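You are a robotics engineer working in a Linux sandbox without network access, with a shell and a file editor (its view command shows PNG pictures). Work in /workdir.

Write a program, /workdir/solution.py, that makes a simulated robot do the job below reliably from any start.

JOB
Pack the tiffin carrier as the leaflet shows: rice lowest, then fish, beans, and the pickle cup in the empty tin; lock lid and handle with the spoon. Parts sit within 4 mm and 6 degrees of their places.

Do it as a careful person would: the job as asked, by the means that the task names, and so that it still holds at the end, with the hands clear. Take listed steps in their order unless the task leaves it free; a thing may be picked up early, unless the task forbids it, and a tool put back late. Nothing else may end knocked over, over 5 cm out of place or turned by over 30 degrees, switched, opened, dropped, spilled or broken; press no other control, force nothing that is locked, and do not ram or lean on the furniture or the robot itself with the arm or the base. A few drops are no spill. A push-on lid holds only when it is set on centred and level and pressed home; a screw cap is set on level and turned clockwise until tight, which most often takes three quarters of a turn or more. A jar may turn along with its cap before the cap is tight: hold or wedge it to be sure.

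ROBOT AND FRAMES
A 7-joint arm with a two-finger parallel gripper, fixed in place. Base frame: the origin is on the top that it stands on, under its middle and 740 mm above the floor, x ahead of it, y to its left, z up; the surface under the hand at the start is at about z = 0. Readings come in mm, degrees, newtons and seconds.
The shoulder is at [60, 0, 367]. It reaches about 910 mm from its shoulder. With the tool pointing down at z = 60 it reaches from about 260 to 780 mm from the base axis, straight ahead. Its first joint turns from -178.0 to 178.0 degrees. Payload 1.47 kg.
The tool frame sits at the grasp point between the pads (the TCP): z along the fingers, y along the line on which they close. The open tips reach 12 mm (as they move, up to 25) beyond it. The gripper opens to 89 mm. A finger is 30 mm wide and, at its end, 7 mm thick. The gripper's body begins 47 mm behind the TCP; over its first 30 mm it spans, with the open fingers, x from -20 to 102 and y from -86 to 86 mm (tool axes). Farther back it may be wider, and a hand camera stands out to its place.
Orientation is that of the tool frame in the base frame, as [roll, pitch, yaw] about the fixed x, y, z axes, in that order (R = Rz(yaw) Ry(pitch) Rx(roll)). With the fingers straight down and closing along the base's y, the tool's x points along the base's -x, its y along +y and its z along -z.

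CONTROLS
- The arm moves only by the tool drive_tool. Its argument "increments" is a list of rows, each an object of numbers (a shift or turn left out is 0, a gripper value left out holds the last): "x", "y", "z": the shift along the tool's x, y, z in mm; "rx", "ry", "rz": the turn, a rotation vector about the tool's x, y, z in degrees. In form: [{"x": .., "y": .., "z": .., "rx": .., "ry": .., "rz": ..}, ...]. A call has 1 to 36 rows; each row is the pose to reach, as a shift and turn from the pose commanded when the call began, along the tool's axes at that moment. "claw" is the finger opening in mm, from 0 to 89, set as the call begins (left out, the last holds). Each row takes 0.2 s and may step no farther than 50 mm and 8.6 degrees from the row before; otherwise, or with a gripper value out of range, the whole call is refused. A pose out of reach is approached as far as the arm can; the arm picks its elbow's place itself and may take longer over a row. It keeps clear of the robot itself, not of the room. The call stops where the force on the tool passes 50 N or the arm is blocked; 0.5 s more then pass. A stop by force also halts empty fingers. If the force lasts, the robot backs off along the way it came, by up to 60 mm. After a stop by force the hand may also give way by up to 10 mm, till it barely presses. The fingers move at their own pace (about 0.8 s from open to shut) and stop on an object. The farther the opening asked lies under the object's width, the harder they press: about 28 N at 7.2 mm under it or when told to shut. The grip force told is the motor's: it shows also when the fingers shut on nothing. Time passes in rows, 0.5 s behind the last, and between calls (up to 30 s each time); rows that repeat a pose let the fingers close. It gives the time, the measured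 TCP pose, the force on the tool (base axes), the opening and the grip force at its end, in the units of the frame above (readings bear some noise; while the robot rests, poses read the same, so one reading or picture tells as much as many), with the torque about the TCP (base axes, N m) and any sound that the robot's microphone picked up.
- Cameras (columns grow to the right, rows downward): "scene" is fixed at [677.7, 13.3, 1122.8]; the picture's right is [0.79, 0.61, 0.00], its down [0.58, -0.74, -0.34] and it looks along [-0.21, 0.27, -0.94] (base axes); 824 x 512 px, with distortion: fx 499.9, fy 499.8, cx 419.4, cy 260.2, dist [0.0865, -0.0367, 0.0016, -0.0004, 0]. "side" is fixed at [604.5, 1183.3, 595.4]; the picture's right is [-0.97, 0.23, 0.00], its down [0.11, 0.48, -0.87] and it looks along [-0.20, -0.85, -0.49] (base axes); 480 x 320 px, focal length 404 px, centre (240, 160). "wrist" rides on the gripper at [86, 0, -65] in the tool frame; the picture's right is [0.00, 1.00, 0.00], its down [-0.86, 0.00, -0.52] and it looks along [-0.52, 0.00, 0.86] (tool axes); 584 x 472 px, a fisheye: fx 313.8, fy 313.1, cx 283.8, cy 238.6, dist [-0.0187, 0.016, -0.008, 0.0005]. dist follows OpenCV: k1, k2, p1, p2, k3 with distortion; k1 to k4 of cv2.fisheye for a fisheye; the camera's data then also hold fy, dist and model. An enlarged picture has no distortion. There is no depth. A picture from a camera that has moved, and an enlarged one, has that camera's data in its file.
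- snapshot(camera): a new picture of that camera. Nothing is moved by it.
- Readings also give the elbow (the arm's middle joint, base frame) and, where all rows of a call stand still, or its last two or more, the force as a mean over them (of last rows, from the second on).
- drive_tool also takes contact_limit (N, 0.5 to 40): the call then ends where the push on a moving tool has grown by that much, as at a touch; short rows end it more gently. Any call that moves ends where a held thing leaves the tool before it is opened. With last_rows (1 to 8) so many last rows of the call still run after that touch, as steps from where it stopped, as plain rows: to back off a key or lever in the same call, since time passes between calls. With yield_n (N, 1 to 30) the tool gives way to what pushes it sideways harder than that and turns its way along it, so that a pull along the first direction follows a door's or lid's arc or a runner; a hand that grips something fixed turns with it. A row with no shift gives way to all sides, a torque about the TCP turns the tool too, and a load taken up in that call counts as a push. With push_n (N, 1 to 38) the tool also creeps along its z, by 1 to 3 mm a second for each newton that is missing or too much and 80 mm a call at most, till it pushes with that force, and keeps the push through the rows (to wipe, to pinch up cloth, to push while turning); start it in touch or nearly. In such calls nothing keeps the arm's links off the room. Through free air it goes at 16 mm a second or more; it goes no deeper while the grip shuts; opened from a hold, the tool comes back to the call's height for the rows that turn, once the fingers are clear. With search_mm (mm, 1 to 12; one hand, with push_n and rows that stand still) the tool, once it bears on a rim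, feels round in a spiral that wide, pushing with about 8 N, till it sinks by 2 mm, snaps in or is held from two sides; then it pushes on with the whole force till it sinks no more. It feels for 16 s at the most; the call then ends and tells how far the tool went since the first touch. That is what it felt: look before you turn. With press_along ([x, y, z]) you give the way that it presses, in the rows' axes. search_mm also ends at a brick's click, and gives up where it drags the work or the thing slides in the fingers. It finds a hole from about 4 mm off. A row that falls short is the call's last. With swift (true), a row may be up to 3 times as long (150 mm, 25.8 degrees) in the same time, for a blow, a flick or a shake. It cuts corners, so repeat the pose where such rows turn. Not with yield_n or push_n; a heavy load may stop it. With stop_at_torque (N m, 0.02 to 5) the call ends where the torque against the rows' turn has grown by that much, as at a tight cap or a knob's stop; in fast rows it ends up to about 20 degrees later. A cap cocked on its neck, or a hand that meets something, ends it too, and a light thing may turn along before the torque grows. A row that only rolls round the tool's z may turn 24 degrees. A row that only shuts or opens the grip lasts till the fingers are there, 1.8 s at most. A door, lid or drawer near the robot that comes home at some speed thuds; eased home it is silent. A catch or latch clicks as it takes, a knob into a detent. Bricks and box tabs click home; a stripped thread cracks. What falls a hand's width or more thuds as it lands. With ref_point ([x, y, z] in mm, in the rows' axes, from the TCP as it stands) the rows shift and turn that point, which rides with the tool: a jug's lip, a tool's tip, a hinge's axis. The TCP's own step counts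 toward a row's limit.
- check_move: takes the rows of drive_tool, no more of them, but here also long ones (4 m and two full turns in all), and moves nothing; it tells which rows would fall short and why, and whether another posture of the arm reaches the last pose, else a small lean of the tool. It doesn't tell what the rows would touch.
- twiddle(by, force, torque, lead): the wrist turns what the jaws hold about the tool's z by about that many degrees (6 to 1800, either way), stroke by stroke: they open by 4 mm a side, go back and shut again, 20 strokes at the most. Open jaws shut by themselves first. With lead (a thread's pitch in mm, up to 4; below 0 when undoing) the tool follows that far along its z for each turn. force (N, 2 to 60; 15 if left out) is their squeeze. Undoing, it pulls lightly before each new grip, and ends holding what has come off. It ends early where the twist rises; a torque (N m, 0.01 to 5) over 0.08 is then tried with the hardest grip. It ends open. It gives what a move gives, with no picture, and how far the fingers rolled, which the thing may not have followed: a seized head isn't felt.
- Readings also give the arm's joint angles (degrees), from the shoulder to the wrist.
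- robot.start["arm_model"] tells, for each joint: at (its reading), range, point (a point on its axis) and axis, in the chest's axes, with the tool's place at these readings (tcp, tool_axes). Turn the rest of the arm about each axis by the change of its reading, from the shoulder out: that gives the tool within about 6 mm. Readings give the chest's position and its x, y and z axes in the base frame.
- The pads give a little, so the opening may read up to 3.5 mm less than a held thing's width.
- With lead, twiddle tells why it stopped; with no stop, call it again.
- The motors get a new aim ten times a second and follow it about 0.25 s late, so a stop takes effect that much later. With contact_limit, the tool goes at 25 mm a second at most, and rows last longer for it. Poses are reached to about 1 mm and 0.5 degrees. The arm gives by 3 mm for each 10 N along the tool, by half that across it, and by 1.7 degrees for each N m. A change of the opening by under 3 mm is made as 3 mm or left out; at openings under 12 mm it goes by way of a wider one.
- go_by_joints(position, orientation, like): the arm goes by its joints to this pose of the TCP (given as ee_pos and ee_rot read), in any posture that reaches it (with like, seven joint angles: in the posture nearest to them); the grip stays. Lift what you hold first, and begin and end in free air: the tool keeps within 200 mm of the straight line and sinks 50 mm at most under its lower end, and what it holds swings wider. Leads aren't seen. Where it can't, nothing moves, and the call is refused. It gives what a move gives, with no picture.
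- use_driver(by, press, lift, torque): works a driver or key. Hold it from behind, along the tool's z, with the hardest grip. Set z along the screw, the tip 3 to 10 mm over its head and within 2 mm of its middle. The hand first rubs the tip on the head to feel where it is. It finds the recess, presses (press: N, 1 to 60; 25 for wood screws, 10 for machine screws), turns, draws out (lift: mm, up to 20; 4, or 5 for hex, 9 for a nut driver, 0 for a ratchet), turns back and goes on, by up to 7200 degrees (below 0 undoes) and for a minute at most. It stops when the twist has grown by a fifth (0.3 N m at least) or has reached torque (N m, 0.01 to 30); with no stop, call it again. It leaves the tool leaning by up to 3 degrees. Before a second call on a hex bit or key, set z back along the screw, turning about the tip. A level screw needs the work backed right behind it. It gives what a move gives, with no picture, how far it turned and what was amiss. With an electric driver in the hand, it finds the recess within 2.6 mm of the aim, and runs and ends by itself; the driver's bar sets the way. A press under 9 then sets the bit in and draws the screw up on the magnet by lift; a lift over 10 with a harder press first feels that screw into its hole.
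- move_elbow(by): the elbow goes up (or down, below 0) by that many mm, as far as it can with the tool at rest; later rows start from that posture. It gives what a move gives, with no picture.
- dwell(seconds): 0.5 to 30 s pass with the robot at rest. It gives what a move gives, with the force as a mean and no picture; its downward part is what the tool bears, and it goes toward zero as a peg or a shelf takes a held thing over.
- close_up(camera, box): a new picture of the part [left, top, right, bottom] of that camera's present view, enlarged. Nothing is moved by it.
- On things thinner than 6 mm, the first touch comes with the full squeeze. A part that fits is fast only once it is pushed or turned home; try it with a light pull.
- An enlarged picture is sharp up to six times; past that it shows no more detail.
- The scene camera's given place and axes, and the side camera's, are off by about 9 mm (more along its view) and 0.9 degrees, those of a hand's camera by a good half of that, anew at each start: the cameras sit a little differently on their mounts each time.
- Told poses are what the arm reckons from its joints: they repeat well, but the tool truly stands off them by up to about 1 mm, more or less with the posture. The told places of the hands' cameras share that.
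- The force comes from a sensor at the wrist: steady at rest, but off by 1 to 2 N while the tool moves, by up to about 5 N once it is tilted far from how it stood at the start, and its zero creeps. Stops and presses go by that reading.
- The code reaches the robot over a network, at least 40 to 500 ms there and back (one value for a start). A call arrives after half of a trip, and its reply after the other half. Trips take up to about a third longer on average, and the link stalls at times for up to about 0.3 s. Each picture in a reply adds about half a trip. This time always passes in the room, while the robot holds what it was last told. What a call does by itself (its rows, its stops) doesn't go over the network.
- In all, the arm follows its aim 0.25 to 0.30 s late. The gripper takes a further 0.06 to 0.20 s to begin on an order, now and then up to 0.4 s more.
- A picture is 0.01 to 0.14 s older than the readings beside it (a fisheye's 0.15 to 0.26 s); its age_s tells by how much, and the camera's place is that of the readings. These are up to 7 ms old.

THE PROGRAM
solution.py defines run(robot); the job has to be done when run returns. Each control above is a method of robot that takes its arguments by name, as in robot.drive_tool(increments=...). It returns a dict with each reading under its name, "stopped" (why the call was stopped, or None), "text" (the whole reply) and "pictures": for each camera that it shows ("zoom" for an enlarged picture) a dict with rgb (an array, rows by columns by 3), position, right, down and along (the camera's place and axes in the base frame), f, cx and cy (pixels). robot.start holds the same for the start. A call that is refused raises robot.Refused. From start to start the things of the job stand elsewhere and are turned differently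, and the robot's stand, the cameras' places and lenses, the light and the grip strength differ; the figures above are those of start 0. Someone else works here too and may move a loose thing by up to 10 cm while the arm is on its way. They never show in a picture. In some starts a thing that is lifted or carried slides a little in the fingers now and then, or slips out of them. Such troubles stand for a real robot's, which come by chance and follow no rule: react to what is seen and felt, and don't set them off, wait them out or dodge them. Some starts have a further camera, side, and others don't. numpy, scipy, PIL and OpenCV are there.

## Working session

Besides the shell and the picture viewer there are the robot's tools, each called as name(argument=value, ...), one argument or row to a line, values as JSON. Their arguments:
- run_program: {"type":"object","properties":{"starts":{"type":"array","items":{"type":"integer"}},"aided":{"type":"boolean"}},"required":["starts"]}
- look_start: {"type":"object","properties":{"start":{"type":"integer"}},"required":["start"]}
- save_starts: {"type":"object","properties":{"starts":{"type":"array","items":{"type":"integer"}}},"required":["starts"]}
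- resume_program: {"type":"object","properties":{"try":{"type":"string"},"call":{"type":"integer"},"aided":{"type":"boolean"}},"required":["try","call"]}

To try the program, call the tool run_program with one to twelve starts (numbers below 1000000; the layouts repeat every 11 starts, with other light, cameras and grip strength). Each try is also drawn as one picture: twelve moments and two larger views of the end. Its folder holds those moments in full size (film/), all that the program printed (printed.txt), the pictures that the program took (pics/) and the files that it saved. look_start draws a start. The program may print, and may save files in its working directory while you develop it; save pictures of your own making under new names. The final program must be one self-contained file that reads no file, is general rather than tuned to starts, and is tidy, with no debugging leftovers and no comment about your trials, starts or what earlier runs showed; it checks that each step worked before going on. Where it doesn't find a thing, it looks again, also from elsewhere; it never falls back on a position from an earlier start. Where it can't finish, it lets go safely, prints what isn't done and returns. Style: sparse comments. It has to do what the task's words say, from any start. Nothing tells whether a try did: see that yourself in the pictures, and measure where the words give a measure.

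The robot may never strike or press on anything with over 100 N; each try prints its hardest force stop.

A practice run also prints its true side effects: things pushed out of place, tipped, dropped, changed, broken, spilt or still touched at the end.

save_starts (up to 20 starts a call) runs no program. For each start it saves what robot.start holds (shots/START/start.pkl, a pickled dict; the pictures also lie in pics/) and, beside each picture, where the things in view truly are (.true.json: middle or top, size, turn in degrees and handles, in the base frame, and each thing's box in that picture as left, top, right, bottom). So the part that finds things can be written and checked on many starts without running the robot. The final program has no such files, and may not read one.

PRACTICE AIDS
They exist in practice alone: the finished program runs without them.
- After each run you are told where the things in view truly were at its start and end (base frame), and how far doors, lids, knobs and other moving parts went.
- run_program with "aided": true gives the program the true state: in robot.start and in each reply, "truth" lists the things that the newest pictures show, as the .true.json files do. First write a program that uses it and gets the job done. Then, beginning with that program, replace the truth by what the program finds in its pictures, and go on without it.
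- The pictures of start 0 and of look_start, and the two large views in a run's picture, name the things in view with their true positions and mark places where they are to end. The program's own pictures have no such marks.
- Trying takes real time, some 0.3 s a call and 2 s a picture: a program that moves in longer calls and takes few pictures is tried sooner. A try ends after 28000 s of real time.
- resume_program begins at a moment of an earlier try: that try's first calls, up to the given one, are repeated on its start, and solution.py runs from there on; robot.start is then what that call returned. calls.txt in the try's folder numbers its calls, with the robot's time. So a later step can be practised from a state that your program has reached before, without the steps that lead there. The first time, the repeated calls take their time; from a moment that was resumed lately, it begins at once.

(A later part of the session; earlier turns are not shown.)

```bash
cd /workdir; cat src/g_job.py
```

```text
# ------------------------------------------------------------------ the job

def either(*angles):
    return list(dict.fromkeys(sign * angle for angle in angles for sign in (1, -1)))


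def hold(x, y, z, depth, yaw=0, lean=0, roll=0):
    """The tool pose that has the thing's point (x, y, z) between the pads, depth beyond the TCP."""
    return pose(x, y, z, yaw, lean, 180 + roll) @ pose(z=-depth)


# opening, width, release: the jaws before, during and after the grip; creep: how far they feel on for the table;
# righting: for a fallen thing, the tool poses in the thing's frame by which it is put down upright.
Grip = namedtuple('Grip', 'awkward tool opening width release creep righting', defaults=[0, ()])


def wall_grips(turns, leans):
    return [Grip(abs(lean) / 40, pose(yaw=side + turn) @ hold(0, 47.4, 45 + abs(lean) / 6, 9, yaw, lean), 26, 5.5, 18)
            for side, turn, yaw, lean in product((0, 180), turns, (0, 180), leans)]


def cup_grips(leans):
    return [Grip(abs(lean) / 40, hold(0, 0, 15 + abs(lean) / 5, 14, yaw, lean), 68, 47.4, 57)
            for yaw, lean in product(range(0, 360, 30), leans)]


def cup_turners():
    """Grips across a cup that lies on its side; only from its open end can it be stood up."""
    tools = [(lean, hold(0, 0, np.interp(lean, (50, 110), (25, 12)), 14, roll, -lean) @ pose(yaw=yaw))
             for lean, roll, yaw in product((35, 50, 65, 90, 120), either(0, 18), (0, 180))]
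    return [Grip(0, tool, 60, 47.4, 60, 0, [tool] * (lean < 70)) for lean, tool in tools]


def knob_grips(leans):
    return [Grip(abs(lean) / 40, hold(0, 0, 20 + abs(lean) / 4, 19, yaw, lean), 40, 17.4, 34)
            for yaw, lean in product(range(0, 360, 30), leans)]


def bar_grips(leans, rolls):
    return [Grip(np.hypot(lean, roll) / 40, hold(0, 0, 52, 8, yaw, lean, roll), 40, 16.4, 34)
            for yaw, lean, roll in product((0, 180), leans, rolls)]


def bowl_grips():
    """Best deep, and leaning so that the camera sees the tip."""
    return [Grip((11 - bite) / 8 + abs(15 - lean) / 60, hold(BOWL, 0, 7, 25 - bite, 0, lean), 42, 29.4, 42)
            for lean, bite in product((15, 8, 0), (11, 8, 6))]


def stem_grips(side, depth):
    return [Grip(0.3 + abs(x - 10) / 60 + abs(lean) / 8,
                 pose(z=6.25, roll=side) @ hold(x, 0, abs(lean) / 6, depth, yaw, lean), 24, 8.8, 20, 8)
            for x, yaw, lean in product((30, 10, -25, -70), (0, 180), either(0, 20))]


def spoon_turners():
    """Grips on an upturned bowl. The spoon is stood on its tip, and pivots in the fingers as it is laid down."""
    def tool(lean, yaw):
        return pose(BOWL, 0, 7, 0, lean, 180) @ pose(6, 0, -17, yaw)
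    return [Grip(abs(lean - 35) / 40, tool(180 - lean, yaw), 44, 29.4, 42, 0,
                 [pose(TIP, 0, 5, pitch=-rise) @ pose(-TIP, 0, -5) @ tool(pitch + rise, yaw)
                  for rise, pitch in zip((71, 60, 46, 28, 10), np.linspace(109 - lean, 38, 5))])
            for lean, yaw in product((35, 20, 5), (0, 180))]


def base_grips():
    return [Grip(0.5 + abs(lean) / 40, pose(roll=90) @ hold(x, 5.8, 0, 25, yaw, -lean if yaw else lean), 30, 11.4, 24)
            for (x, lean), yaw in product(((0, 0), (60, 30), (-60, -30), (58, 50), (-58, -50)), (0, 180))]


def handle_turners():
    """Grips on the bar of a handle that lies on its side. It is let go leaning a little, and tips upright."""
    tools = [pose(z=52.5, roll=87) @ hold(0, -1.5, 0, 27, yaw) for yaw in (0, 180)]
    return [Grip(0, tool, 24, 16.4, 30, 8, [pose(z=3, roll=-13) @ tool @ pose(z=5)]) for tool in tools]


# seat: height in the carrier; grips: those that do for packing; spare: those that only do for moving it;
# fallen: those for a part that has fallen over.
Part = namedtuple('Part', 'seat grips spare fallen', defaults=[()])
PARTS = {
    **{name: Part(4 + 40 * i, wall_grips([0], either(0, 9)), wall_grips(either(0, 25, 50), either(18, 30, 40)))
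       for i, name in enumerate(('rice tin', 'fish tin', 'bean tin', 'empty tin'))},
    'cup': Part(129, cup_grips(either(0, 14)), cup_grips((30, -30, -45)), cup_turners()),
    'lid': Part(164, knob_grips(either(0, 12)), knob_grips((28, -28, -42))),
    'handle': Part(177, bar_grips(either(0, 14, 27), either(0, 14, 27)),
                   bar_grips(either(45), either(0, 14, 27)) + bar_grips(either(0, 20), either(42)),
                   base_grips() + handle_turners()),
    'spoon': Part(185, bowl_grips(), stem_grips(0, 26.5), stem_grips(180, 28.5) + spoon_turners()),
}
SHIFTY = ('cup', 'spoon')
SURE, FIRST_SIGHT = 0.4, {'spoon': 0.68, 'rest': 0.55}
SPINS = either(0, 60, 120)
UPRIGHTS = SHAPES['frame'].solids[1:]
WINDOW = pose(54.7, 0, 193.8)
SPOON_SHIFT = 13.5
SPOON_HOME = WINDOW[0, 3] - TIP - SPOON_SHIFT + 0.5


def threaded(side, pitch, depth):
    """The spoon on the carrier with its tip depth past the near window; it levels out as it goes in."""
    return pose(yaw=side) @ WINDOW @ pose(pitch=pitch * np.clip(1 - depth / 40, 0, 1)) @ pose(-TIP - depth, 0, -6.25)


def cheapest(options):
    return min(options, key=lambda option: option[0])


class Job:
    def __init__(self, robot):
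        self.robot, self.arm = robot, Arm(robot)
        self.at, self.packed = {}, {}
        self.held, self.grip, self.grasp = None, None, None
        self.lost, self.tried, self.nudged = set(), [], []
        self.sides = View(robot.start['pictures']['scene']).table_sides()
        self.calibrated = False

    # ---- what is where

    def carrier(self):
        """The frame with what is packed on it."""
        frame = SHAPES['frame']
        top = [name for name in self.packed if name not in ('cup', 'handle', 'spoon')][-1:]
        patches = [(colour, z + PARTS[name].seat, points) for name in top
                   for colour, z, points in SHAPES[name].patches if colour != 'plain']
        top += [name for name in ('handle', 'spoon') if name in self.packed]
        return Shape(np.vstack([frame.edges, *(shifted(SHAPES[name].edges, self.packed[name]) for name in top)]),
                     frame.solids + [s for name, T in self.packed.items() for s in moved(SHAPES[name].solids, T)],
                     patches or frame.patches)

    def shape(self, name):
        return self.carrier() if name == 'frame' else FALLEN[name] if self.fallen(name) else SHAPES[name]

    def fallen(self, name):
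        return name in FALLEN and name in self.at and self.at[name][2, 2] < 0.5

    def solids(self, name):
        return moved(self.shape(name).solids, self.at[name]) if name in self.at else []

    def load(self):
        return moved(SHAPES[self.held].solids, self.grasp) if self.held else []

    def on_carrier(self, name):
        return name in PARTS and name in self.at and norm(self.at[name][:2, 3] - self.at['frame'][:2, 3]) < 40

    def around(self, *skip, **wishes):
        wishes = {'frame': 30, 'leaflet': 45, 'rest': 15, **wishes}
        names = [name for name in self.at if name not in (*skip, self.held)]
        return [(STAND, 25)] + [(self.solids(name), wishes.get(name, 25)) for name in names]

    def room(self):
        obstacles = self.around(frame=80) + [(TABLE, 18 if self.held else 90)]
        return Room(obstacles, self.arm.opening, self.load(), self.sides)

    def travel(self, goal):
        arm = self.arm
        if arm.wound(70) and not self.held:
            self.unwind()
        try:
            arm.travel(goal, self.room())
        except Trouble:
            if arm.stopped or not arm.wound(50):
                raise
            self.unwind()
            arm.travel(goal, self.room())

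    def unwind(self):
        """Changes posture high up, with the elbow just ahead of the shoulder: there it hardly moves the hand."""
        arm = self.arm
        bearing, _, _, spin, *tilt = polar(arm.tool)
        tools = from_polar([(bearing, r, 380, spin, *(tilt if self.held else (0, 0))) for r in range(400, 700, 20)])
        ahead = polar(tools)[1] - norm(arm_shape(tools)[1][:, :2] - tools[:, :2, 3], axis=1)
        with suppress(Trouble):
            arm.travel(tools[np.abs(ahead - 30).argmin()], self.room())
        if arm.tool[2, 3] > 330 and arm.wound(25):
            arm.untangle()

    def candidates(self, view, name):
        shapes = [self.carrier() if name == 'frame' else SHAPES[name]]
        if name in self.lost and name in FALLEN and name != 'spoon':
            shapes.append(FALLEN[name])
        others = [other for other in self.at if self.packed and (other == 'frame') != (name == 'frame')]
        solids = [s for other in others for s in self.solids(other)]
        found = [(score, T @ shape.lie) for shape in shapes for score, T in
                 view.search(shape.patches, shape.turns, solids, 10 * (name == 'spoon'), 8 if name == 'leaflet' else 4)]
        return sorted(found, key=lambda item: -item[0])

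    def sightings(self, names):
        """Likely places of things in both cameras' pictures, as (score, name, pose)."""
        near, far = ({name: self.candidates(view, name) for name in names}
                     for view in (self.arm.snapshot(), self.arm.scene()))
        offsets = [near[n][0][1][:3, 3] - far[n][0][1][:3, 3] for n in names if near[n][0][0] > 0.5 < far[n][0][0]]
        offsets = [offset for offset in offsets if norm(offset) < 50]
        offset = pose(*np.median(offsets, 0)) if offsets else np.eye(4)
        self.arm.scene_shift = offset @ self.arm.scene_shift
        return ([(score, name, T) for name in names for score, T in near[name]]
                + [(score, name, offset @ T) for name in names for score, T in far[name]])

    def survey(self, wanted=()):
        """Brings the places of all loose things up to date, from as many lookouts as the wanted ones take."""
        known = dict(self.at)
        fixed = [name for name in known if self.calibrated and (name == 'frame' or self.on_carrier(name))]
        names = [name for name in SHAPES if name not in (*self.packed, *fixed)]
        found = [(0.3 if name in wanted else 0.5, name, known[name]) for name in names if name in known]
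        for turn in (-20, 20, -45, 0):
            self.travel(from_polar([polar(known['frame'])[0] + turn, 450, 380, 0, -20, 0])[0])
            if self.arm.wound(40):
                self.arm.untangle()
            if self.calibrated and not self.measure('frame'):
                self.spot('frame')
            for score, name, T in self.sightings(names):
                stayed = self.calibrated and name in known and norm(T[:2, 3] - known[name][:2, 3]) < 25 and score > 0.3
                found.append((score + 0.2, name, known[name]) if stayed else (score, name, T))
            best = {name: (1, self.at[name]) for name in fixed}
            for score, name, T in sorted(found, key=lambda item: -item[0]):
                rivals = [other for n, (_, other) in best.items() if {n, name} != {'spoon', 'rest'}]
                if name not in best and score >= 0.3 and all(norm(T[:2, 3] - other[:2, 3]) > 45 for other in rivals):
                    best[name] = score, T
            self.at.update({name: T for name, (_, T) in best.items()})
            if all(name in best and best[name][0] > 0.5 for name in wanted):
                return

    def viewpoint(self, name, spins=SPINS, angle=14):
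        """A tool pose from which the hand camera sees the thing at that angle from the fingers."""
        height, distance = (110, 310) if name == 'frame' else (25, 270)
        target = lifted(self.at[name], height)
        bearing, room, options = polar(target)[0], self.room(), []
        for spin, lean, far in product(spins, (-14, 0, 14, -28), (0, 60)):
            tool = (pose(*target[:3, 3], bearing + spin, lean, 180) @ pose(pitch=-angle)
                    @ pose(z=-distance - far) @ pose(pitch=angle) @ pose(*-self.arm.mount[:3, 3]))
            options.append((room.cost(tool) + ((lean + angle) / 45) ** 2 + far / 400, tool))
        return cheapest(options)[1]

    def measure(self, name, rough=False):
        """Fits a thing at rest in a close-up from where the hand is; tells whether it is there."""
        shape, guess, spread = self.shape(name), self.at[name], 5 if rough else 3
        view = self.arm.close_up(apply(guess, shape.edges[:, :3]), 8 + 2 * spread, self.load())
        if name != 'frame':
            view.blockers += moved(UPRIGHTS, self.at['frame']) if self.on_carrier(name) else self.solids('frame')
        if name == 'spoon' and rough:
            result = fit_spoon(view, guess, name in self.lost)
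        elif name == 'spoon':
            result = fit_best(view, shape, [guess], [3, 3, 3, 3, 2.5, 3], pose(BOWL, 0, 7))
        elif self.fallen(name):
            turns = (0, 12, -12, 24, -24) if rough else (0,)
            result = fit_best(view, shape, [guess @ inv(shape.lie) @ pose(yaw=turn) @ shape.lie for turn in turns],
                              [spread, spread, 1.5, 2, 1.5, spread], inv(shape.lie))
        else:
            if rough and len(shape.turns) == 1 and name != 'cup':
                guess, spread = fit_any_turn(view, shape.edges, shape.solids, guess).pose, 1.5
            result = fit(view, shape.edges, shape.solids, guess, [spread, spread, 0.7, 0, 0, spread * (name != 'cup')])
            if name == 'frame' and self.packed:
                bare = fit(view, SHAPES['frame'].edges, shape.solids, result.pose, [1, 1, 0.5, 0, 0, 1])
                result = bare._replace(support=0.6 * result.support + 0.4 * bare.support)
            result = result._replace(pose=lifted(result.pose, guess[2, 3] - result.pose[2, 3]))
        there = result.support > (FIRST_SIGHT.get(name, SURE) if rough else SURE)
        if there:
            self.at[name] = result.pose
        return there

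    def nearby(self, name):
        """Rough poses of what looks like the thing from where the hand is; near its last known place first."""
        found = [(norm(T[:2, 3] - self.at[name][:2, 3]) / 600 - score, T)
                 for score, T in self.candidates(self.arm.snapshot(self.load()), name) if score > 0.2]
        return [T for _, T in sorted(found, key=lambda item: item[0])]

    def spot(self, name):
        last = self.at[name]
        for T in self.nearby(name)[:2]:
            self.at[name] = T
            if self.measure(name, rough=True):
                return True
        self.at[name] = last
        return False

    def find(self, name):
        for spins in (SPINS, SPINS[1:], SPINS[3:]):
            if spins != SPINS:
                self.lost.add(name)
                self.survey([name])
            if name in self.at:
                self.travel(self.viewpoint(name, spins))
                if self.on_carrier(name) and self.measure(name) or self.spot(name):
                    return
        raise Trouble(f'the {name} is not to be seen')

    def calibrate(self):
        """Finds how the hand camera really sits on its mount, from views of the bare frame."""
        self.survey(SHAPES)
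        shape, shots = SHAPES['frame'], []
        for spin, angle in ((0, 14), (0, 24), (95, 22), (95, 6), (-95, 14)):
< truncated lines 292-418 >
        """How hard it will be to pack the part from each of these places, or to right it at one of the spots."""
        if spots is None:
            ends = [(grip, self.packing_cost(name, grip)) for grip in PARTS[name].grips]
        else:
            ends = [(grip, self.way_cost(name, spots, grip, grip.righting).min())
                    for grip in PARTS[name].fallen if grip.righting]
        return np.min([self.reach_cost(name, places @ grip.tool, grip) + cost for grip, cost in ends], 0).clip(0, 10)

    def find_mouth(self):
        """Looks at one end of the fallen cup to learn whether it is the open one."""
        lie, room = FALLEN['cup'].lie, self.room()
        middle = self.at['cup'] @ inv(lie)
        tools = [middle @ pose(yaw=yaw) @ hold(0, 0, 130, 0, 0, lean) for yaw, lean in product((0, 180), (0, 20))]
        self.travel(min(tools, key=room.cost))
        near_end = pose(*middle[:3, 3], heading(self.arm.tool))
        view = self.arm.snapshot()
        red = sample(view.colours['red'], view.project(apply(near_end @ lie, circle(6, 26)))[None]).mean()
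        self.at['cup'] = near_end @ pose(yaw=180 * (red < 0.3)) @ lie

    def rescue(self, name):
        """Moves a part that can't be packed from where it lies to a better place, and rights it if it can."""
        part, fallen, homes = PARTS[name], self.fallen(name), []
        if name == 'spoon':
            with suppress(Trouble):
                self.find('rest')
                homes = [self.at['rest'] @ pose(yaw=yaw) @ pose(13, 0, 18.5 if fallen else 14) for yaw in (0, 180)]
        if name == 'cup' and fallen:
            self.find_mouth()
        spots = self.open_spots(name)
        alike = np.array([*spots, *homes]) @ self.shape(name).lie
        if fallen:
            prospects = self.prospect(name, spots), 20 + self.prospect(name, alike, spots)
        else:
            prospects = None, self.prospect(name, alike)
        options, been = [(np.inf, None, None, None)], [self.at[name], *self.tried]
        for cost, grip in self.ranked(name, part.fallen if fallen else part.grips + part.spare)[:12]:
            for places, way, prospect in zip((spots, alike), (grip.righting, [grip.tool]), prospects):
                if way:
                    repeat = sum(np.exp(-norm(places[:, :3] - T[:3], axis=(1, 2)) / 60) for T in been)
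                    costs = (cost + self.way_cost(name, places, grip, way) + prospect + 2 * repeat
                             + norm(places[:, :2, 3] - self.at[name][:2, 3], axis=1) / 500)
                    options.append((costs.min(), grip, places[costs.argmin()], way))
        cost, grip, place, way = cheapest(options)
        if cost >= BLOCKED:
            raise Trouble(f'the {name} is out of reach')
        self.tried.append(place)
        self.take(name, grip)
        self.set_down(place, way)

    # ---- placing

    def let_go(self, place):
        self.arm.grip(self.grip.release)
        self.at[self.held], self.held = place, None

    def set_down(self, place, way):
        """Puts the held part down; way has the tool's poses in the part's frame, from the first touch on."""
        arm = self.arm
        self.travel(lifted(place @ way[0], 20))
        arm.line(lifted(place @ way[0], -1 - self.grip.creep), 2, contact_limit=3)
        for tool in way[1:]:
            arm.line(place @ tool, 4, contact_limit=6)
        self.let_go(place)
        back = -arm.tool[:3, 2]
        arm.line(pose(*50 * back * [1, 1, back[2] > 0.5]) @ arm.tool, 6)

    def sight(self, goal):
        """Measures the frame afresh on the way to this tool pose, from where the load doesn't hide it."""
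        for attempt in range(3):
            frame, solids, room, options = self.at['frame'], self.solids('frame'), self.room(), []
            points = apply(frame, SHAPES['frame'].edges[::3, :3])
            offsets = (product((60, 100, 140), (-150, -110, 110, 150), (15, 45)) if self.held == 'spoon' else
                       product((-20, -50, -80), (-70, -35, 0, 35, 70), (15, 45)))
            for x, y, z in offsets:
                tool = goal.copy()
                tool[:3, 3] = (pose(*frame[:2, 3], goal[2, 3] + z, heading(goal)) @ pose(x, y))[:3, 3]
                seen = self.arm.preview(tool, self.load()).sees(points, solids).mean()
                way = apart(tool, goal)[0] + apart(tool, self.arm.tool)[0] / 2
                options.append((0.3 * room.cost(tool) - 4 * seen + way / 250 + brink(self.sides, tool[:3, 3]), tool))
            self.travel(sorted(options, key=lambda option: option[0])[4 * attempt][1])
            if self.measure('frame') or self.spot('frame'):
                return
        raise Trouble('the frame is not to be seen')

    def aim(self, place, point=(0, 0, 0)):
        """Brings the held part to a pose, following any slide in the fingers; most exactly at this point of it."""
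        arm = self.arm
        for _ in range(3):
            arm.settle(place @ inv(self.grasp), 8)
            if self.check_grasp() < 1.2:
                break
        else:
            arm.settle(place @ inv(self.grasp), 8)
        for _ in range(3):
            miss = (place - arm.tool @ self.grasp)[:3] @ [*point, 1]
            if norm(miss) > 0.35 and not arm.line(pose(*miss) @ arm.tool):
                raise Trouble(arm.stopped)

    def approach(self, name):
        """Carries the held part to the start of its way into the carrier; gives that way."""
        for _ in range(3):
            frame = self.at['frame']
            cost, way = self.placing(name, self.grasp, self.grip.release)
            if cost >= BLOCKED:
                raise Trouble(f'no way to bring the {name} into the carrier')
            self.sight(frame @ way[0] @ inv(self.grasp))
            self.check_grasp()
            if max(apart(frame, self.at['frame'])) < 10:
                if name == 'spoon':
                    self.travel(self.at['frame'] @ way[0] @ inv(self.grasp))
                self.aim(self.at['frame'] @ way[0])
                return way
        raise Trouble('the frame keeps moving')

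    def lower(self, name):
        """Lowers the held part over the uprights onto its seat and lets it go."""
        arm = self.arm
        for _ in range(4):
            seat = self.at['frame'] @ self.approach(name)[-1]
            start, height = arm.tool, seat[2, 3]
            goal = lifted(start, height - (start @ self.grasp)[2, 3])
            try:
                for above, step, limit in ((max(165 - height, 6), 3, 4), (6, 5, 4), (5, 1, 4), (-4, 1.5, 5)):
                    if not arm.line(lifted(goal, above), step, contact_limit=limit):
                        break
                if (arm.tool @ self.grasp)[2, 3] > height + 2 or not self.still_held():
                    self.check_grasp()
                if (arm.tool @ self.grasp)[2, 3] < height + 2:
                    return self.let_go(seat)
            finally:
                arm.line(lifted(arm.tool, start[2, 3] - arm.tool[2, 3]), 5 if self.held else 12)
        raise Trouble(f'the {name} does not go down')

    def slide(self, side, pitch, depth, step, limit):
        """Moves the held spoon along its way through the windows; False if it meets something."""
        arm, frame, force = self.arm, self.at['frame'], self.arm.force
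        start = -(inv(frame @ pose(yaw=side) @ WINDOW) @ arm.tool @ self.grasp @ pose(TIP, 0, 6.25))[0, 3]
        held = inv(frame @ threaded(side, pitch, start)) @ arm.tool
        depths = np.linspace(start, depth, int(abs(depth - start) / step) + 2)[1:]
        return (arm.drive([frame @ threaded(side, pitch, d) @ held for d in depths], contact_limit=limit)
                and norm((arm.force - force)[:2]) < limit - 0.5)

    def thread(self):
        """Brings the held spoon's tip through both windows; gives the side from which."""
        for rise in (0.5, -1, 2, 0.5):
            way = self.approach('spoon')
            side, pitch = heading(way[-1]), -np.degrees(np.arcsin(way[0][2, 0]))
            self.sight_window(side)
            with suppress(Trouble):
                for before, through in ((-7, 12), (100, 120)):
                    if not self.slide(side, pitch, before, 4, 3):
                        break
                    raised = pose(BOWL, pitch=rise / 2.9) @ pose(-BOWL)
                    self.aim(self.at['frame'] @ threaded(side, pitch, before) @ raised, (TIP, 0, 6))
                    if not self.slide(side, pitch, through, 1.5, 3):
                        break
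                else:
                    return side
            if not self.still_held():
                raise Trouble('the spoon slipped out')
            self.slide(side, pitch, -22, 3, 15)
        raise Trouble('the spoon does not go through')

    def lock(self):
        """Slides the held spoon through both windows and lets it go."""
        arm = self.arm
        self.slide(self.thread(), 0, SPOON_HOME, 2, 5)
        arm.line(lifted(arm.tool, -1.2), 1)
        self.let_go(arm.tool @ self.grasp)
        arm.line(arm.tool @ pose(z=-45), 6)

    def nudge(self, name):
        """Shifts the cup in its tin, or the spoon in the windows, to its place."""
        arm, place = self.arm, self.at['frame'] @ self.seat(name)
        miss = place[:2, 3] - self.at[name][:2, 3]
        self.nudged.append(name)
        options = self.ranked(name, [grip._replace(opening=grip.release) for grip in PARTS[name].grips])
        if not options:
            raise Trouble(f'the {name} is out of reach')
        self.grab(name, options[0][1])
        start = arm.tool
        for goal in (lifted(start, 1), pose(*miss, 1) @ start, pose(*miss) @ start):
            arm.line(goal, 1.5, contact_limit=5)
        self.let_go(place)
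        arm.line(lifted(arm.tool, 270 - arm.tool[2, 3]), 8)

    def sight_window(self, side):
        """Measures the near window in the same view as the spoon's tip."""
        frame = self.at['frame']
        window = frame @ pose(yaw=side) @ WINDOW
        view = self.arm.close_up(window[None, :3, 3], 32, self.load())
        result = fit(view, SHAPES['frame'].edges, self.carrier().solids, frame, [0.3, 1.5, 1, 0, 0, 0], window)
        if result.support > SURE:
            self.at['frame'] = result.pose

    def seat(self, name):
        """Where on the carrier a part belongs, the way round that it is."""
        side = 180 * round((heading(self.at[name]) - heading(self.at['frame'])) / 180)
        return pose(z=PARTS[name].seat, yaw=side) @ pose(SPOON_SHIFT * (name == 'spoon'))

    def check_seat(self, name):
        """Looks at the carrier from above; the part counts as packed only if it sits at its place."""
        shape = SHAPES[name]
        self.at['frame'] = lifted(self.at['frame'], -self.at['frame'][2, 3])
        self.packed[name] = seat = self.seat(name)
        try:
            self.travel(self.viewpoint('frame'))
            self.measure('frame')
        finally:
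            del self.packed[name]
        place = self.at['frame'] @ seat
        view = self.arm.close_up(apply(place, shape.edges[:, :3]), 30 if name == 'cup' else 12)
        view.blockers += self.solids('frame') if name == 'spoon' else moved(UPRIGHTS, self.at['frame'])
        result = max((fit(view, shape.edges, shape.solids, place, [wide, wide, 0.3, 1, 1, 2 * (name != 'cup')])
                      for wide in (2, 8)), key=lambda r: r.support)
        shift, turn = apart(place, result.pose)
        del self.at[name]
        allowed = 2.3 if name in SHIFTY and self.nudged.count(name) < 2 else 3.5
        if result.support > SURE and shift < allowed and turn < 5:
            self.packed[name] = seat
        elif result.support > SURE:
            self.at[name] = result.pose
        return name in self.packed

    # ---- the steps

    def prepare(self):
        arm = self.arm
        arm.line(lifted(arm.tool, 380 - arm.tool[2, 3]), 20)
        score, T = self.candidates(View(self.robot.start['pictures']['scene']), 'frame')[0]
        self.at['frame'] = T if score > 0.5 else pose(*arm.tool[:2, 3])
        self.persist(self.calibrate)

    def fetch(self, name):
        """Finds a loose part and takes it in a grip that will do for packing."""
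        for _ in range(6):
            self.survey()
            self.find(name)
            if name == 'spoon' and 'rest' in self.at and apart(self.at['rest'], self.at[name])[0] < 150:
                self.spot('rest')
            options = [(cost + self.packing_cost(name, grip), grip)
                       for cost, grip in self.ranked(name, PARTS[name].grips)[:12]]
            if options and not self.fallen(name) and cheapest(options)[0] < BLOCKED:
                self.take(name, cheapest(options)[1])
                return self.check_grasp()
            self.rescue(name)
        raise Trouble(f'the {name} is out of reach')

    def pack(self, name):
        for _ in range(4):
            if self.on_carrier(name) and self.check_seat(name):
                return
            if self.on_carrier(name) and name in SHIFTY:
                self.nudge(name)
            else:
                self.fetch(name)
                self.lock() if name == 'spoon' else self.lower(name)
        raise Trouble(f'the {name} does not sit at its place')

    def persist(self, step):
        for tries_left in reversed(range(8)):
            try:
                return step()
            except (Trouble, self.robot.Refused) as trouble:
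                print(f'Trouble: {trouble}.')
                self.free_hand()
                if not tries_left:
                    raise

    def free_hand(self):
        """Sets down what is still held, if possible where it was taken, and draws the hand back."""
        arm = self.arm
        with suppress(Trouble, self.robot.Refused):
            if self.held and self.still_held():
                self.set_down(self.at[self.held], [inv(self.grasp)])
        with suppress(Trouble, self.robot.Refused):
            if self.held and self.still_held():
                arm.line(lifted(arm.tool, -(arm.tool @ self.grasp)[2, 3]), 4, contact_limit=3)
        if self.held:
            name, last = self.held, arm.tool @ self.grasp
            self.let_go(pose(*last[:2, 3], 0, heading(last)))
            self.lost.add(name)
            self.at[name][2, 3] = PARTS[name].seat * self.on_carrier(name)
        with suppress(Trouble, self.robot.Refused):
            backs = np.array([arm.tool @ pose(z=-45 * k) for k in range(6)])
            clearance = self.room().clearance(backs)[:, :-4].min(1)
            arm.line(backs[np.argmax(np.minimum(clearance, 15))], 8)


def run(robot):
    job = Job(robot)
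    try:
        job.prepare()
        for name in PARTS:
            job.persist(lambda: job.pack(name))
        print('The carrier is packed and locked.')
    except (Trouble, robot.Refused) as trouble:
        print(f'Not done ({trouble}):', ', '.join(name for name in PARTS if name not in job.packed))
```

```bash
cd /workdir; sed -n 288,422p src/g_job.py
```

```text
        """Finds how the hand camera really sits on its mount, from views of the bare frame."""
        self.survey(SHAPES)
        shape, shots = SHAPES['frame'], []
        for spin, angle in ((0, 14), (0, 24), (95, 22), (95, 6), (-95, 14)):
            self.travel(self.viewpoint('frame', (spin,), angle))
            guess = self.at['frame'] if shots else [*self.nearby('frame'), self.at['frame']][0]
            view = self.arm.close_up(apply(guess, shape.edges[:, :3]), 25)
            guess = guess if shots else fit_any_turn(view, shape.edges, shape.solids, guess).pose
            result = fit_best(view, shape, [lifted(guess, z) for z in (0, 6, -6, 12, -12, 18, -18)],
                              [6, 6, 3, 0.5, 0.5, 2], pose(z=110))
            if result.support < SURE:
                raise Trouble('the frame is not to be seen')
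            self.at['frame'] = pose(*result.pose[:2, 3], 0, heading(result.pose))
            shots.append((view, result))

        def misses(x):
            rows = [x[:6] / [3, 3, 7, 0.5, 0.5, 0.5]]
            for view, result in shots:
                frame = self.at['frame'] @ pose(x[6], x[7], 0, x[8])
                seen = inv(view.camera) @ result.pose
                error = untwist(inv(frame @ pose(z=110)) @ view.told @ twist(x[:6]) @ seen @ pose(z=110))
                rows.append(error / [0.4, 0.4, 0.6, 0.15, 0.15, 0.2])
            return np.concatenate(rows)
        solution = least_squares(misses, np.zeros(9), loss='soft_l1')
        if np.abs(solution.fun).max() > 8:
            raise Trouble('the frame has moved')
        self.arm.correction = twist(solution.x[:6])
        self.at['frame'] = self.at['frame'] @ pose(*solution.x[6:8], 0, solution.x[8])
        self.calibrated = True

    # ---- taking

    def placing(self, name, grasp, release):
        """The best way to bring a part held like this to its seat, as (cost, its poses on the carrier in turn)."""
        frame = self.at['frame']
        if name == 'spoon':
            room = Room(self.around(name, frame=10), release)
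            ways = [(-pitch / 40 + brink(self.sides, (frame @ threaded(side, 0, -22))[:3, 3]),
                     [threaded(side, pitch, depth) for depth in (-22, 0, 20, 40, SPOON_HOME)])
                    for side, pitch in product((0, 180), (0, -8, -15, -22))]
        else:
            room = Room(self.around(name, 'frame') + [(moved(UPRIGHTS, frame), 15)], release)
            ways = [(0, [pose(z=z, yaw=yaw) for z in (222, 180, PARTS[name].seat)])
                    for yaw in range(0, 360, 30 if name == 'cup' else 180)]
        return cheapest((extra + room.cost(*(frame @ T @ inv(grasp) for T in way)), way) for extra, way in ways)

    def reach_cost(self, name, tool, grip, inside=False):
        """How awkward it is to bring the open hand to a tool pose, or to each of many."""
        if inside:
            obstacles = self.around(name, 'frame') + [(moved(UPRIGHTS, self.at['frame']), 15)]
        else:
            obstacles = self.around(name, rest=5 if name == 'spoon' else 15) + [(TABLE, 4)]
        return grip.awkward + Room(obstacles, grip.opening).cost(tool, tool @ pose(z=-45), lifted(tool, 20))

    def ranked(self, name, grips):
        """The grips by which the part can be taken where it lies, as (cost, grip), best first."""
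        inside = self.on_carrier(name)
        options = [(self.reach_cost(name, self.at[name] @ grip.tool, grip, inside), grip) for grip in grips]
        return sorted((option for option in options if option[0] < BLOCKED), key=lambda option: option[0])

    def packing_cost(self, name, grip):
        return self.placing(name, inv(grip.tool), grip.release)[0]

    def grab(self, name, grip):
        """Puts the open fingers at their place on the thing, after a last look, and shuts them."""
        arm = self.arm
        arm.grip(grip.opening)
        self.travel(self.at[name] @ grip.tool @ pose(z=-45))
        if not self.measure(name):
            raise Trouble(f'the {name} has moved')
        goal = self.at[name] @ grip.tool
        arm.settle(goal @ pose(z=-45))
        if not arm.line(goal, 4, contact_limit=4) and apart(arm.tool, goal)[0] > grip.creep / 2:
            raise Trouble(f'the fingers met something at the {name}')
        if grip.creep:
            arm.line(goal @ pose(z=grip.creep), 0.6, contact_limit=2.5)
        self.grip, self.grasp = grip, inv(arm.tool) @ self.at[name] if grip.creep else inv(grip.tool)
        arm.grip(0)
        if not self.still_held():
            arm.grip(grip.opening)
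            raise Trouble(f'the fingers missed the {name}')
        self.held = name

    def take(self, name, grip):
        self.grab(name, grip)
        self.arm.line(lifted(self.arm.tool, 222 - self.at[name][2, 3] if self.on_carrier(name) else 20), 6)

    def still_held(self):
        return abs(self.arm.opening - self.grip.width) < 3

    def check_grasp(self):
        """Measures how the part sits in the fingers; gives how far that has changed."""
        arm, shape = self.arm, SHAPES[self.held]
        if not self.still_held():
            raise Trouble(f'the {self.held} slipped out')
        guess, pads = arm.tool @ self.grasp, arm.tool @ pose(z=14)
        view = arm.close_up(apply(guess, shape.edges[:, :3]), 12)
        view.blockers += self.solids('frame')
        for wide in (1, 3):
            guesses = [lifted(pads @ pose(pitch=pitch, roll=roll) @ inv(pads) @ guess, -drop)
                       for (pitch, roll), drop in product(((0, 0), (5, 0), (-5, 0), (0, 4), (0, -4)), (0, 4, 8))]
            result = fit_best(view, shape, guesses, wide * np.array([1.5, 0.5, 1.5, 1, 1.5, 1]), inv(guess) @ pads)
            if result.support > SURE + 0.14:
                break
        if result.support < SURE:
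            raise Trouble(f'the {self.held} is not seen in the fingers')
        self.grasp = inv(arm.tool) @ result.pose
        return norm(apply(guess, shape.edges[:, :3]) - apply(result.pose, shape.edges[:, :3]), axis=1).max()

    def open_spots(self, name):
        """Flat poses at a few places on the table that have room around them and are not far from the part."""
        grid = product(range(-100, 101, 5), range(260, 640, 30))
        points = from_polar([(bearing, radius, 10, 0, 0, 0) for bearing, radius in grid])[:, :3, 3]
        size = max(norm(hull(s)[:, :2], axis=1).max() for s in SHAPES[name].solids)
        others = [s for solids, _ in self.around(name) for s in solids]
        free = np.min([gap(s, points + [0, 0, z]) for s, z in product(others, (0, 70))], 0)
        price = (4 * brink(self.sides, points) + norm(points - self.at[name][:3, 3], axis=1) / 250
                 - np.minimum(free - size, 120) / 40 + BLOCKED * (free < size + 15))
        spots = []
        while len(spots) < 8 and price.min() < BLOCKED / 2:
            spots.append(points[price.argmin()])
            price[norm(points - spots[-1], axis=1) < 90] = BLOCKED
        if not spots:
            raise Trouble(f'there is no room for the {name}')
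        z = -2.5 if name == 'spoon' else 0
        return np.array([pose(x, y, z, yaw) for (x, y, _), yaw in product(spots, range(0, 360, 20))])

    def way_cost(self, name, places, grip, way):
        return np.max([self.reach_cost(name, places @ tool, grip) for tool in way], 0)

    def prospect(self, name, places, spots=None):
        """How hard it will be to pack the part from each of these places, or to right it at one of the spots."""
        if spots is None:
            ends = [(grip, self.packing_cost(name, grip)) for grip in PARTS[name].grips]
        else:
```

```bash
cd /workdir; cat src/e_plan.py; cat dev/ex11.py dev/ex12.py dev/resume.py; ls runs | tail -20
```

```text
# ------------------------------------------------------------------ room for the arm

SHOULDER = np.array([60, 0, 367.0])
UPPER_ARM, FOREARM, FOREARM_KINK = 297.7, 351.2, np.radians(12.75)
STAND = [box((-140, 140), (-130, 230), (66, 100)), drum(118, (0, 66)), drum(70, (100, 400), pose(60))]
TABLE = [box((-2000, 2000), (-2000, 2000), (-500, 0))]
BLOCKED = 50.0


def fingertip(opening):
    return np.interp(opening, [30, 48, 60, 89], [25, 23, 21, 12])


def hand_balls(opening):
    """The hand as balls (x, y, z, radius) in the tool frame."""
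    tip, y = fingertip(opening), opening / 2
    pairs = [(8, y + 4, tip - 7, 7), (-8, y + 4, tip - 7, 7), (6, y + 8, tip - 25, 11), (-6, y + 8, tip - 25, 11),
             (0, y + 16, tip - 50, 19), (0, 42 + 0.6 * y, -50, 20), (0, 25, -72, 27), (0, 14, -105, 36)]
    return np.vstack([pairs, np.multiply(pairs, [1, -1, 1, 1]),
                      [(0, 0, -145, 47), (0, 0, -195, 50), (0, 0, -247, 52), (90, 0, -76, 25), (62, 0, -105, 14)]])


def hand_solids(opening):
    tip, y = fingertip(opening), opening / 2
    side = [box((-16, 16), (y - 0.5, y + 9), (tip - 55, tip + 1)), box((-16, 16), (y, y + 17), (tip - 60, tip - 18)),
            box((-16, 16), (y + 5, y + 36), (-70, tip - 42)), box((-16, 16), (y + 5, 64 + 0.6 * y), (-70, -30))]
    return side + moved(side, pose(yaw=180)) + [box((-21, 21), (-52, 52), (-85, -46))]


def arm_shape(tools):
    """Wrist and elbow with the elbow on top, and the arm's limits.

    These tell how far it is from stretched, folded, leaning back, and from a wrist bend that swings the elbow out.
    """
    z = tools[:, :3, 2]
    flange = tools[:, :3, 3] - 247 * z
    out = unit((flange - SHOULDER) * [1, 1, 0])
    wrist = flange - 76 * unit(out - z * (out * z).sum(1, keepdims=True))
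    span = wrist - SHOULDER
    d = norm(span, axis=1)
    rise = (np.arctan2(span[:, 2], (span * out).sum(1))
            + np.arccos(np.clip((UPPER_ARM ** 2 + d ** 2 - FOREARM ** 2) / (2 * UPPER_ARM * d), -1, 1)))
    elbow = SHOULDER + UPPER_ARM * (out * np.cos(rise)[:, None] + np.outer(np.sin(rise), [0, 0, 1]))
    slope = np.arctan2((wrist - elbow)[:, 2], ((wrist - elbow) * out).sum(1)) - FOREARM_KINK
    bend = (z * out).sum(1) * np.sin(slope) - z[:, 2] * np.cos(slope)
    askew = np.abs(np.cross(out, z)[:, 2]).clip(0, 0.4)
    return wrist, elbow, np.c_[641 - d, d - 142, 200 + UPPER_ARM * np.cos(rise), 75 + 100 * bend - 210 * askew]


def polar(T):
    """Tool poses as bearing, radius, height, spin of the wrist, and the tilt as pitch and roll."""
    x, y, z = (T[..., :3, 3] - SHOULDER * [1, 1, 0]).T
    yaw = np.degrees(np.arctan2(T[..., 1, 0] + T[..., 0, 1], T[..., 0, 0] - T[..., 1, 1]))
    tilt = Rotation.from_euler('z', -yaw, degrees=True) * Rotation.from_matrix(T[..., :3, :3] * [1, -1, -1])
    roll, pitch, _ = tilt.as_rotvec(degrees=True).T
    bearing = np.degrees(np.arctan2(y, x))
    return np.array([bearing, np.hypot(x, y), z, wrap(yaw - bearing), pitch, roll])


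def from_polar(q):
    bearing, radius, height, spin, pitch, roll = np.atleast_2d(q).T
    tilt = Rotation.from_rotvec(np.c_[roll, pitch, 0 * roll], degrees=True)
    T = np.tile(np.eye(4), (len(spin), 1, 1))
    T[:, :3, :3] = (Rotation.from_euler('z', bearing + spin, degrees=True) * tilt).as_matrix() * [1, -1, -1]
    bearing = np.radians(bearing)
    T[:, :3, 3] = np.c_[SHOULDER[0] + radius * np.cos(bearing), radius * np.sin(bearing), height]
    return T


def progress(knots):
    """Way gone at each knot of a polar path; a degree of turn counts as 3 mm or more."""
    step = np.diff(knots, axis=0)
    shift = norm(np.c_[np.radians(step[:, 0]) * np.maximum(knots[1:, 1], knots[:-1, 1]), step[:, 1:3]], axis=1)
    turn = norm(np.c_[step[:, 0] + step[:, 3], step[:, 4:]], axis=1)
    return np.r_[0, np.cumsum(np.hypot(shift, 3 * turn) + 1e-6)]


def along(knots, ways):
    return from_polar(np.stack([np.interp(ways, progress(knots), column) for column in knots.T], 1))


def brink(sides, points):
    """0 for points well inside the table's sides, 1 at its edge, more beyond."""
    return np.clip(1 + (points[..., :2] @ sides[:, :2].T + sides[:, 2]).max(-1) / 220, 0, 2) ** 2


class Room:
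    """Obstacles, each as (solids, clearance wished for), as met by the hand and its load."""

    def __init__(self, obstacles, opening, load=(), sides=None):
        self.obstacles, self.sides = [solids for solids, _ in obstacles], sides
        self.wish = np.array([wish for _, wish in obstacles] + [25, 40, 130, 30], float)
        self.load = np.vstack([np.zeros((0, 3)), *map(hull, load)])
        self.balls = np.vstack([hand_balls(opening), np.insert(self.load, 3, 1, axis=1)])

    def clearance(self, tools):
        wrist, elbow, limits = arm_shape(tools)
        forearm = wrist[:, None] + (elbow - wrist)[:, None] * np.linspace(0, 0.6, 4)[:, None]
        points = np.hstack([apply(tools, self.balls[:, :3]), forearm])
        radii = np.r_[self.balls[:, 3], [52] * 4]
        return np.c_[np.transpose([np.min([(gap(s, points) - radii).min(1) for s in solids], 0)
                                   for solids in self.obstacles]), limits]

    def cramp(self, clearance, least):
        return (np.clip(1 - clearance / self.wish, 0, 2) ** 2 + BLOCKED * (clearance < least)).sum(1)

    def risk(self, tools):
        """How much harm the load would do if it fell: it is best low, far from the edge and not over other things."""
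        if not len(self.load):
            return 0.0
        points = apply(tools, self.load[::3])
        shadow = points * [1, 1, 0] + [0, 0, 12]
        over = np.min([gap(s, shadow).min(1) for solids in self.obstacles for s in solids], 0) < 10
        fall = (10 + points[..., 2].min(1).clip(0)) / 25
        return np.mean(fall * (1 + 3 * brink(self.sides, points.mean(1))) + 4 * over)

    def cost(self, *tools):
        """How awkward the worst of these tool poses is, BLOCKED or more if it can't be taken; each may be an array."""
        flat = np.reshape(tools, (-1, 4, 4))
        wrist, elbow, _ = arm_shape(flat)
        spin, lead = np.abs(polar(flat)[3]), wrist - elbow
        turn = np.degrees(np.abs(np.arctan2((flat[:, :3, 1] * lead).sum(1), (flat[:, :3, 0] * lead).sum(1))))
        twisted = (flat[:, 2, 2] > -0.82) & (np.maximum(spin, turn) > 145)
        costs = self.cramp(self.clearance(flat), 2) + 0.2 * (spin / 180) ** 2 + (spin / 175) ** 12 + BLOCKED * twisted
        return costs.reshape(np.shape(tools)[:-2]).max(0)

    def route(self, start, goal):
        """Polar knots of a short, roomy and safe way between two polar poses."""
        ends = self.clearance(from_polar([start, goal])).min(0)
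        least = np.minimum(ends, np.minimum(0.6 * self.wish, 22)) - 2
        if (self.clearance(from_polar(goal)) < -3).any():
            raise Trouble('the place is out of reach')

        def price(knots, limit):
            length = progress(knots)[-1]
            if length >= limit:
                return np.inf, False
            tools = along(knots, np.linspace(0, length, int(length / 14) + 3))
            cramp = self.cramp(self.clearance(tools), least)
            return length * (1 + 8 * cramp.mean() + self.risk(tools)), cramp.max() < BLOCKED

        def draft(shares):
            return start + (goal - start) * np.r_[0, shares, 1][:, None]
        best = draft([0.25, 0.5, 0.75])
        lowest, free = price(best, np.inf)
        if free and (lowest < 1.1 * progress(best)[-1] or progress(best)[-1] < 60):
            return best
        for i in range(900):
            if free and i >= (300 if len(self.load) else 120):
                return best
            if i % 300 < 50:
                knots = draft(np.sort(RANDOM.random(3) ** [2, 1, 0.3]))
                knots[1:4, 2] = RANDOM.choice([start[2], goal[2]]) + RANDOM.uniform(0, 160) * RANDOM.random(3)
            else:
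                knots = best.copy()
            nudge = RANDOM.normal(size=(3, 4)) * [8, 60, 50, 10] * RANDOM.random((3, 1)) ** 3
            knots[1:4, :4] += nudge
            knots[1:4, 3] = np.clip(knots[1:4, 3], min(start[3], goal[3], -150), max(start[3], goal[3], 150))
            cost, clear = price(knots, lowest)
            if cost < lowest:
                best, lowest, free = knots, cost, clear
        if not free:
            raise Trouble('no free way')
        return best
def _prep2(j):
    _prep(j); j.at['handle'] = j.at['frame'] @ pose(z=177)
Job.prepare = _prep2
def _prep2(j):
    _prep(j)
    g = [g for g in PARTS['handle'].grips if apart(g.tool, pose(-1.9, 0, 59.8, 0, -14, 180))[1] < 1][0]
    j.at['handle'] = pose(262.8, 713.6, 0, 43); j.held, j.grip, j.grasp, j._grip = 'handle', g, inv(g.tool), g.tool
    j.check_grasp()
    q = polar(j.arm.tool); _log('now', q, j.arm.joints)
    q[1] -= 70; q[2] += 70; q[0] += 8
    j.travel(from_polar(q)[0]); _log('there', polar(j.arm.tool), j.arm.joints); j.check_grasp()
    j.lower('handle')
Job.prepare = _prep2
# resume.py RUN CALL [experiment.py]: builds solution.py that goes on from that call
import sys,re,glob,subprocess,numpy as np
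run,call=sys.argv[1],int(sys.argv[2])
d=glob.glob(f'/workdir/runs/{run}*')[0]; f=glob.glob(d+'/log.txt') or [d+'/printed.txt']
num=lambda s:[float(x) for x in s.split()]
packed={}; cal=fr=None; at={}; last=None
for l in open(f[0]):
    m=re.match(r'\[(\d+) \d+\] (.*)',l)
    if not m: continue
    if int(m[1])>call: break
    t=m[2]
    if t.startswith('calib'): cal=num(re.findall(r'\[([^\]]*)\]',t)[0])
    if t.startswith('survey'): at.update(eval(t[7:]))
    if t.startswith('measure frame') and float(t.split()[3])>.42: fr=num(re.findall(r'\[([^\]]*)\]',t)[0])
    if t.startswith('let go'): last=t[7:].split(' [')[0]
    if t.startswith('seat'): packed[last]=1
subprocess.run(['python3','/workdir/dev/build.py','/workdir/dev/dbg.py'])
s=open('/workdir/solution.py').read()
s+=f'''
def _prep(j):
    j.arm.correction = twist(np.array({cal}) / [1, 1, 1, 10, 10, 10])
    j.at = {{n: pose(*p, 14 * (n == 'spoon'), a + 1e-3) for n, (p, a) in {at}.items() if n not in {list(packed)}}}
    j.at['frame'] = pose({fr[0]}, {fr[1]}, 0, {fr[3]})
    j.calibrated = True
    j.packed = {{n: pose(z=PARTS[n].seat) for n in {list(packed)}}}
    _log('calib', np.array({cal})); _log('survey', {at})
Job.prepare = _prep
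_pack = Job.pack
Job.pack = lambda j, n: None if n in j.packed else _pack(j, n)
_run2 = run
def run(robot):
    st = robot.drive_tool(increments=[{{}}]); st = dict(st); st['pictures'] = dict(robot.snapshot(camera='wrist')['pictures']); st['pictures'].update(robot.snapshot(camera='scene')['pictures'])
    class R:
        start = st; Refused = robot.Refused
        def __getattr__(s, k): return getattr(robot, k)
    _CLK[1] = {call} + 3
    _run2(R())
'''
if len(sys.argv)>3: s+=open(sys.argv[3]).read()
open('/workdir/solution.py','w').write(s)
032_start89
032_start90
032_start91
032_start92
033_start100
033_start101
033_start102
033_start103
033_start104
033_start93
033_start94
033_start95
033_start96
033_start97
033_start98
033_start99
034_start99
035_start99
036_start99
037_start99
```

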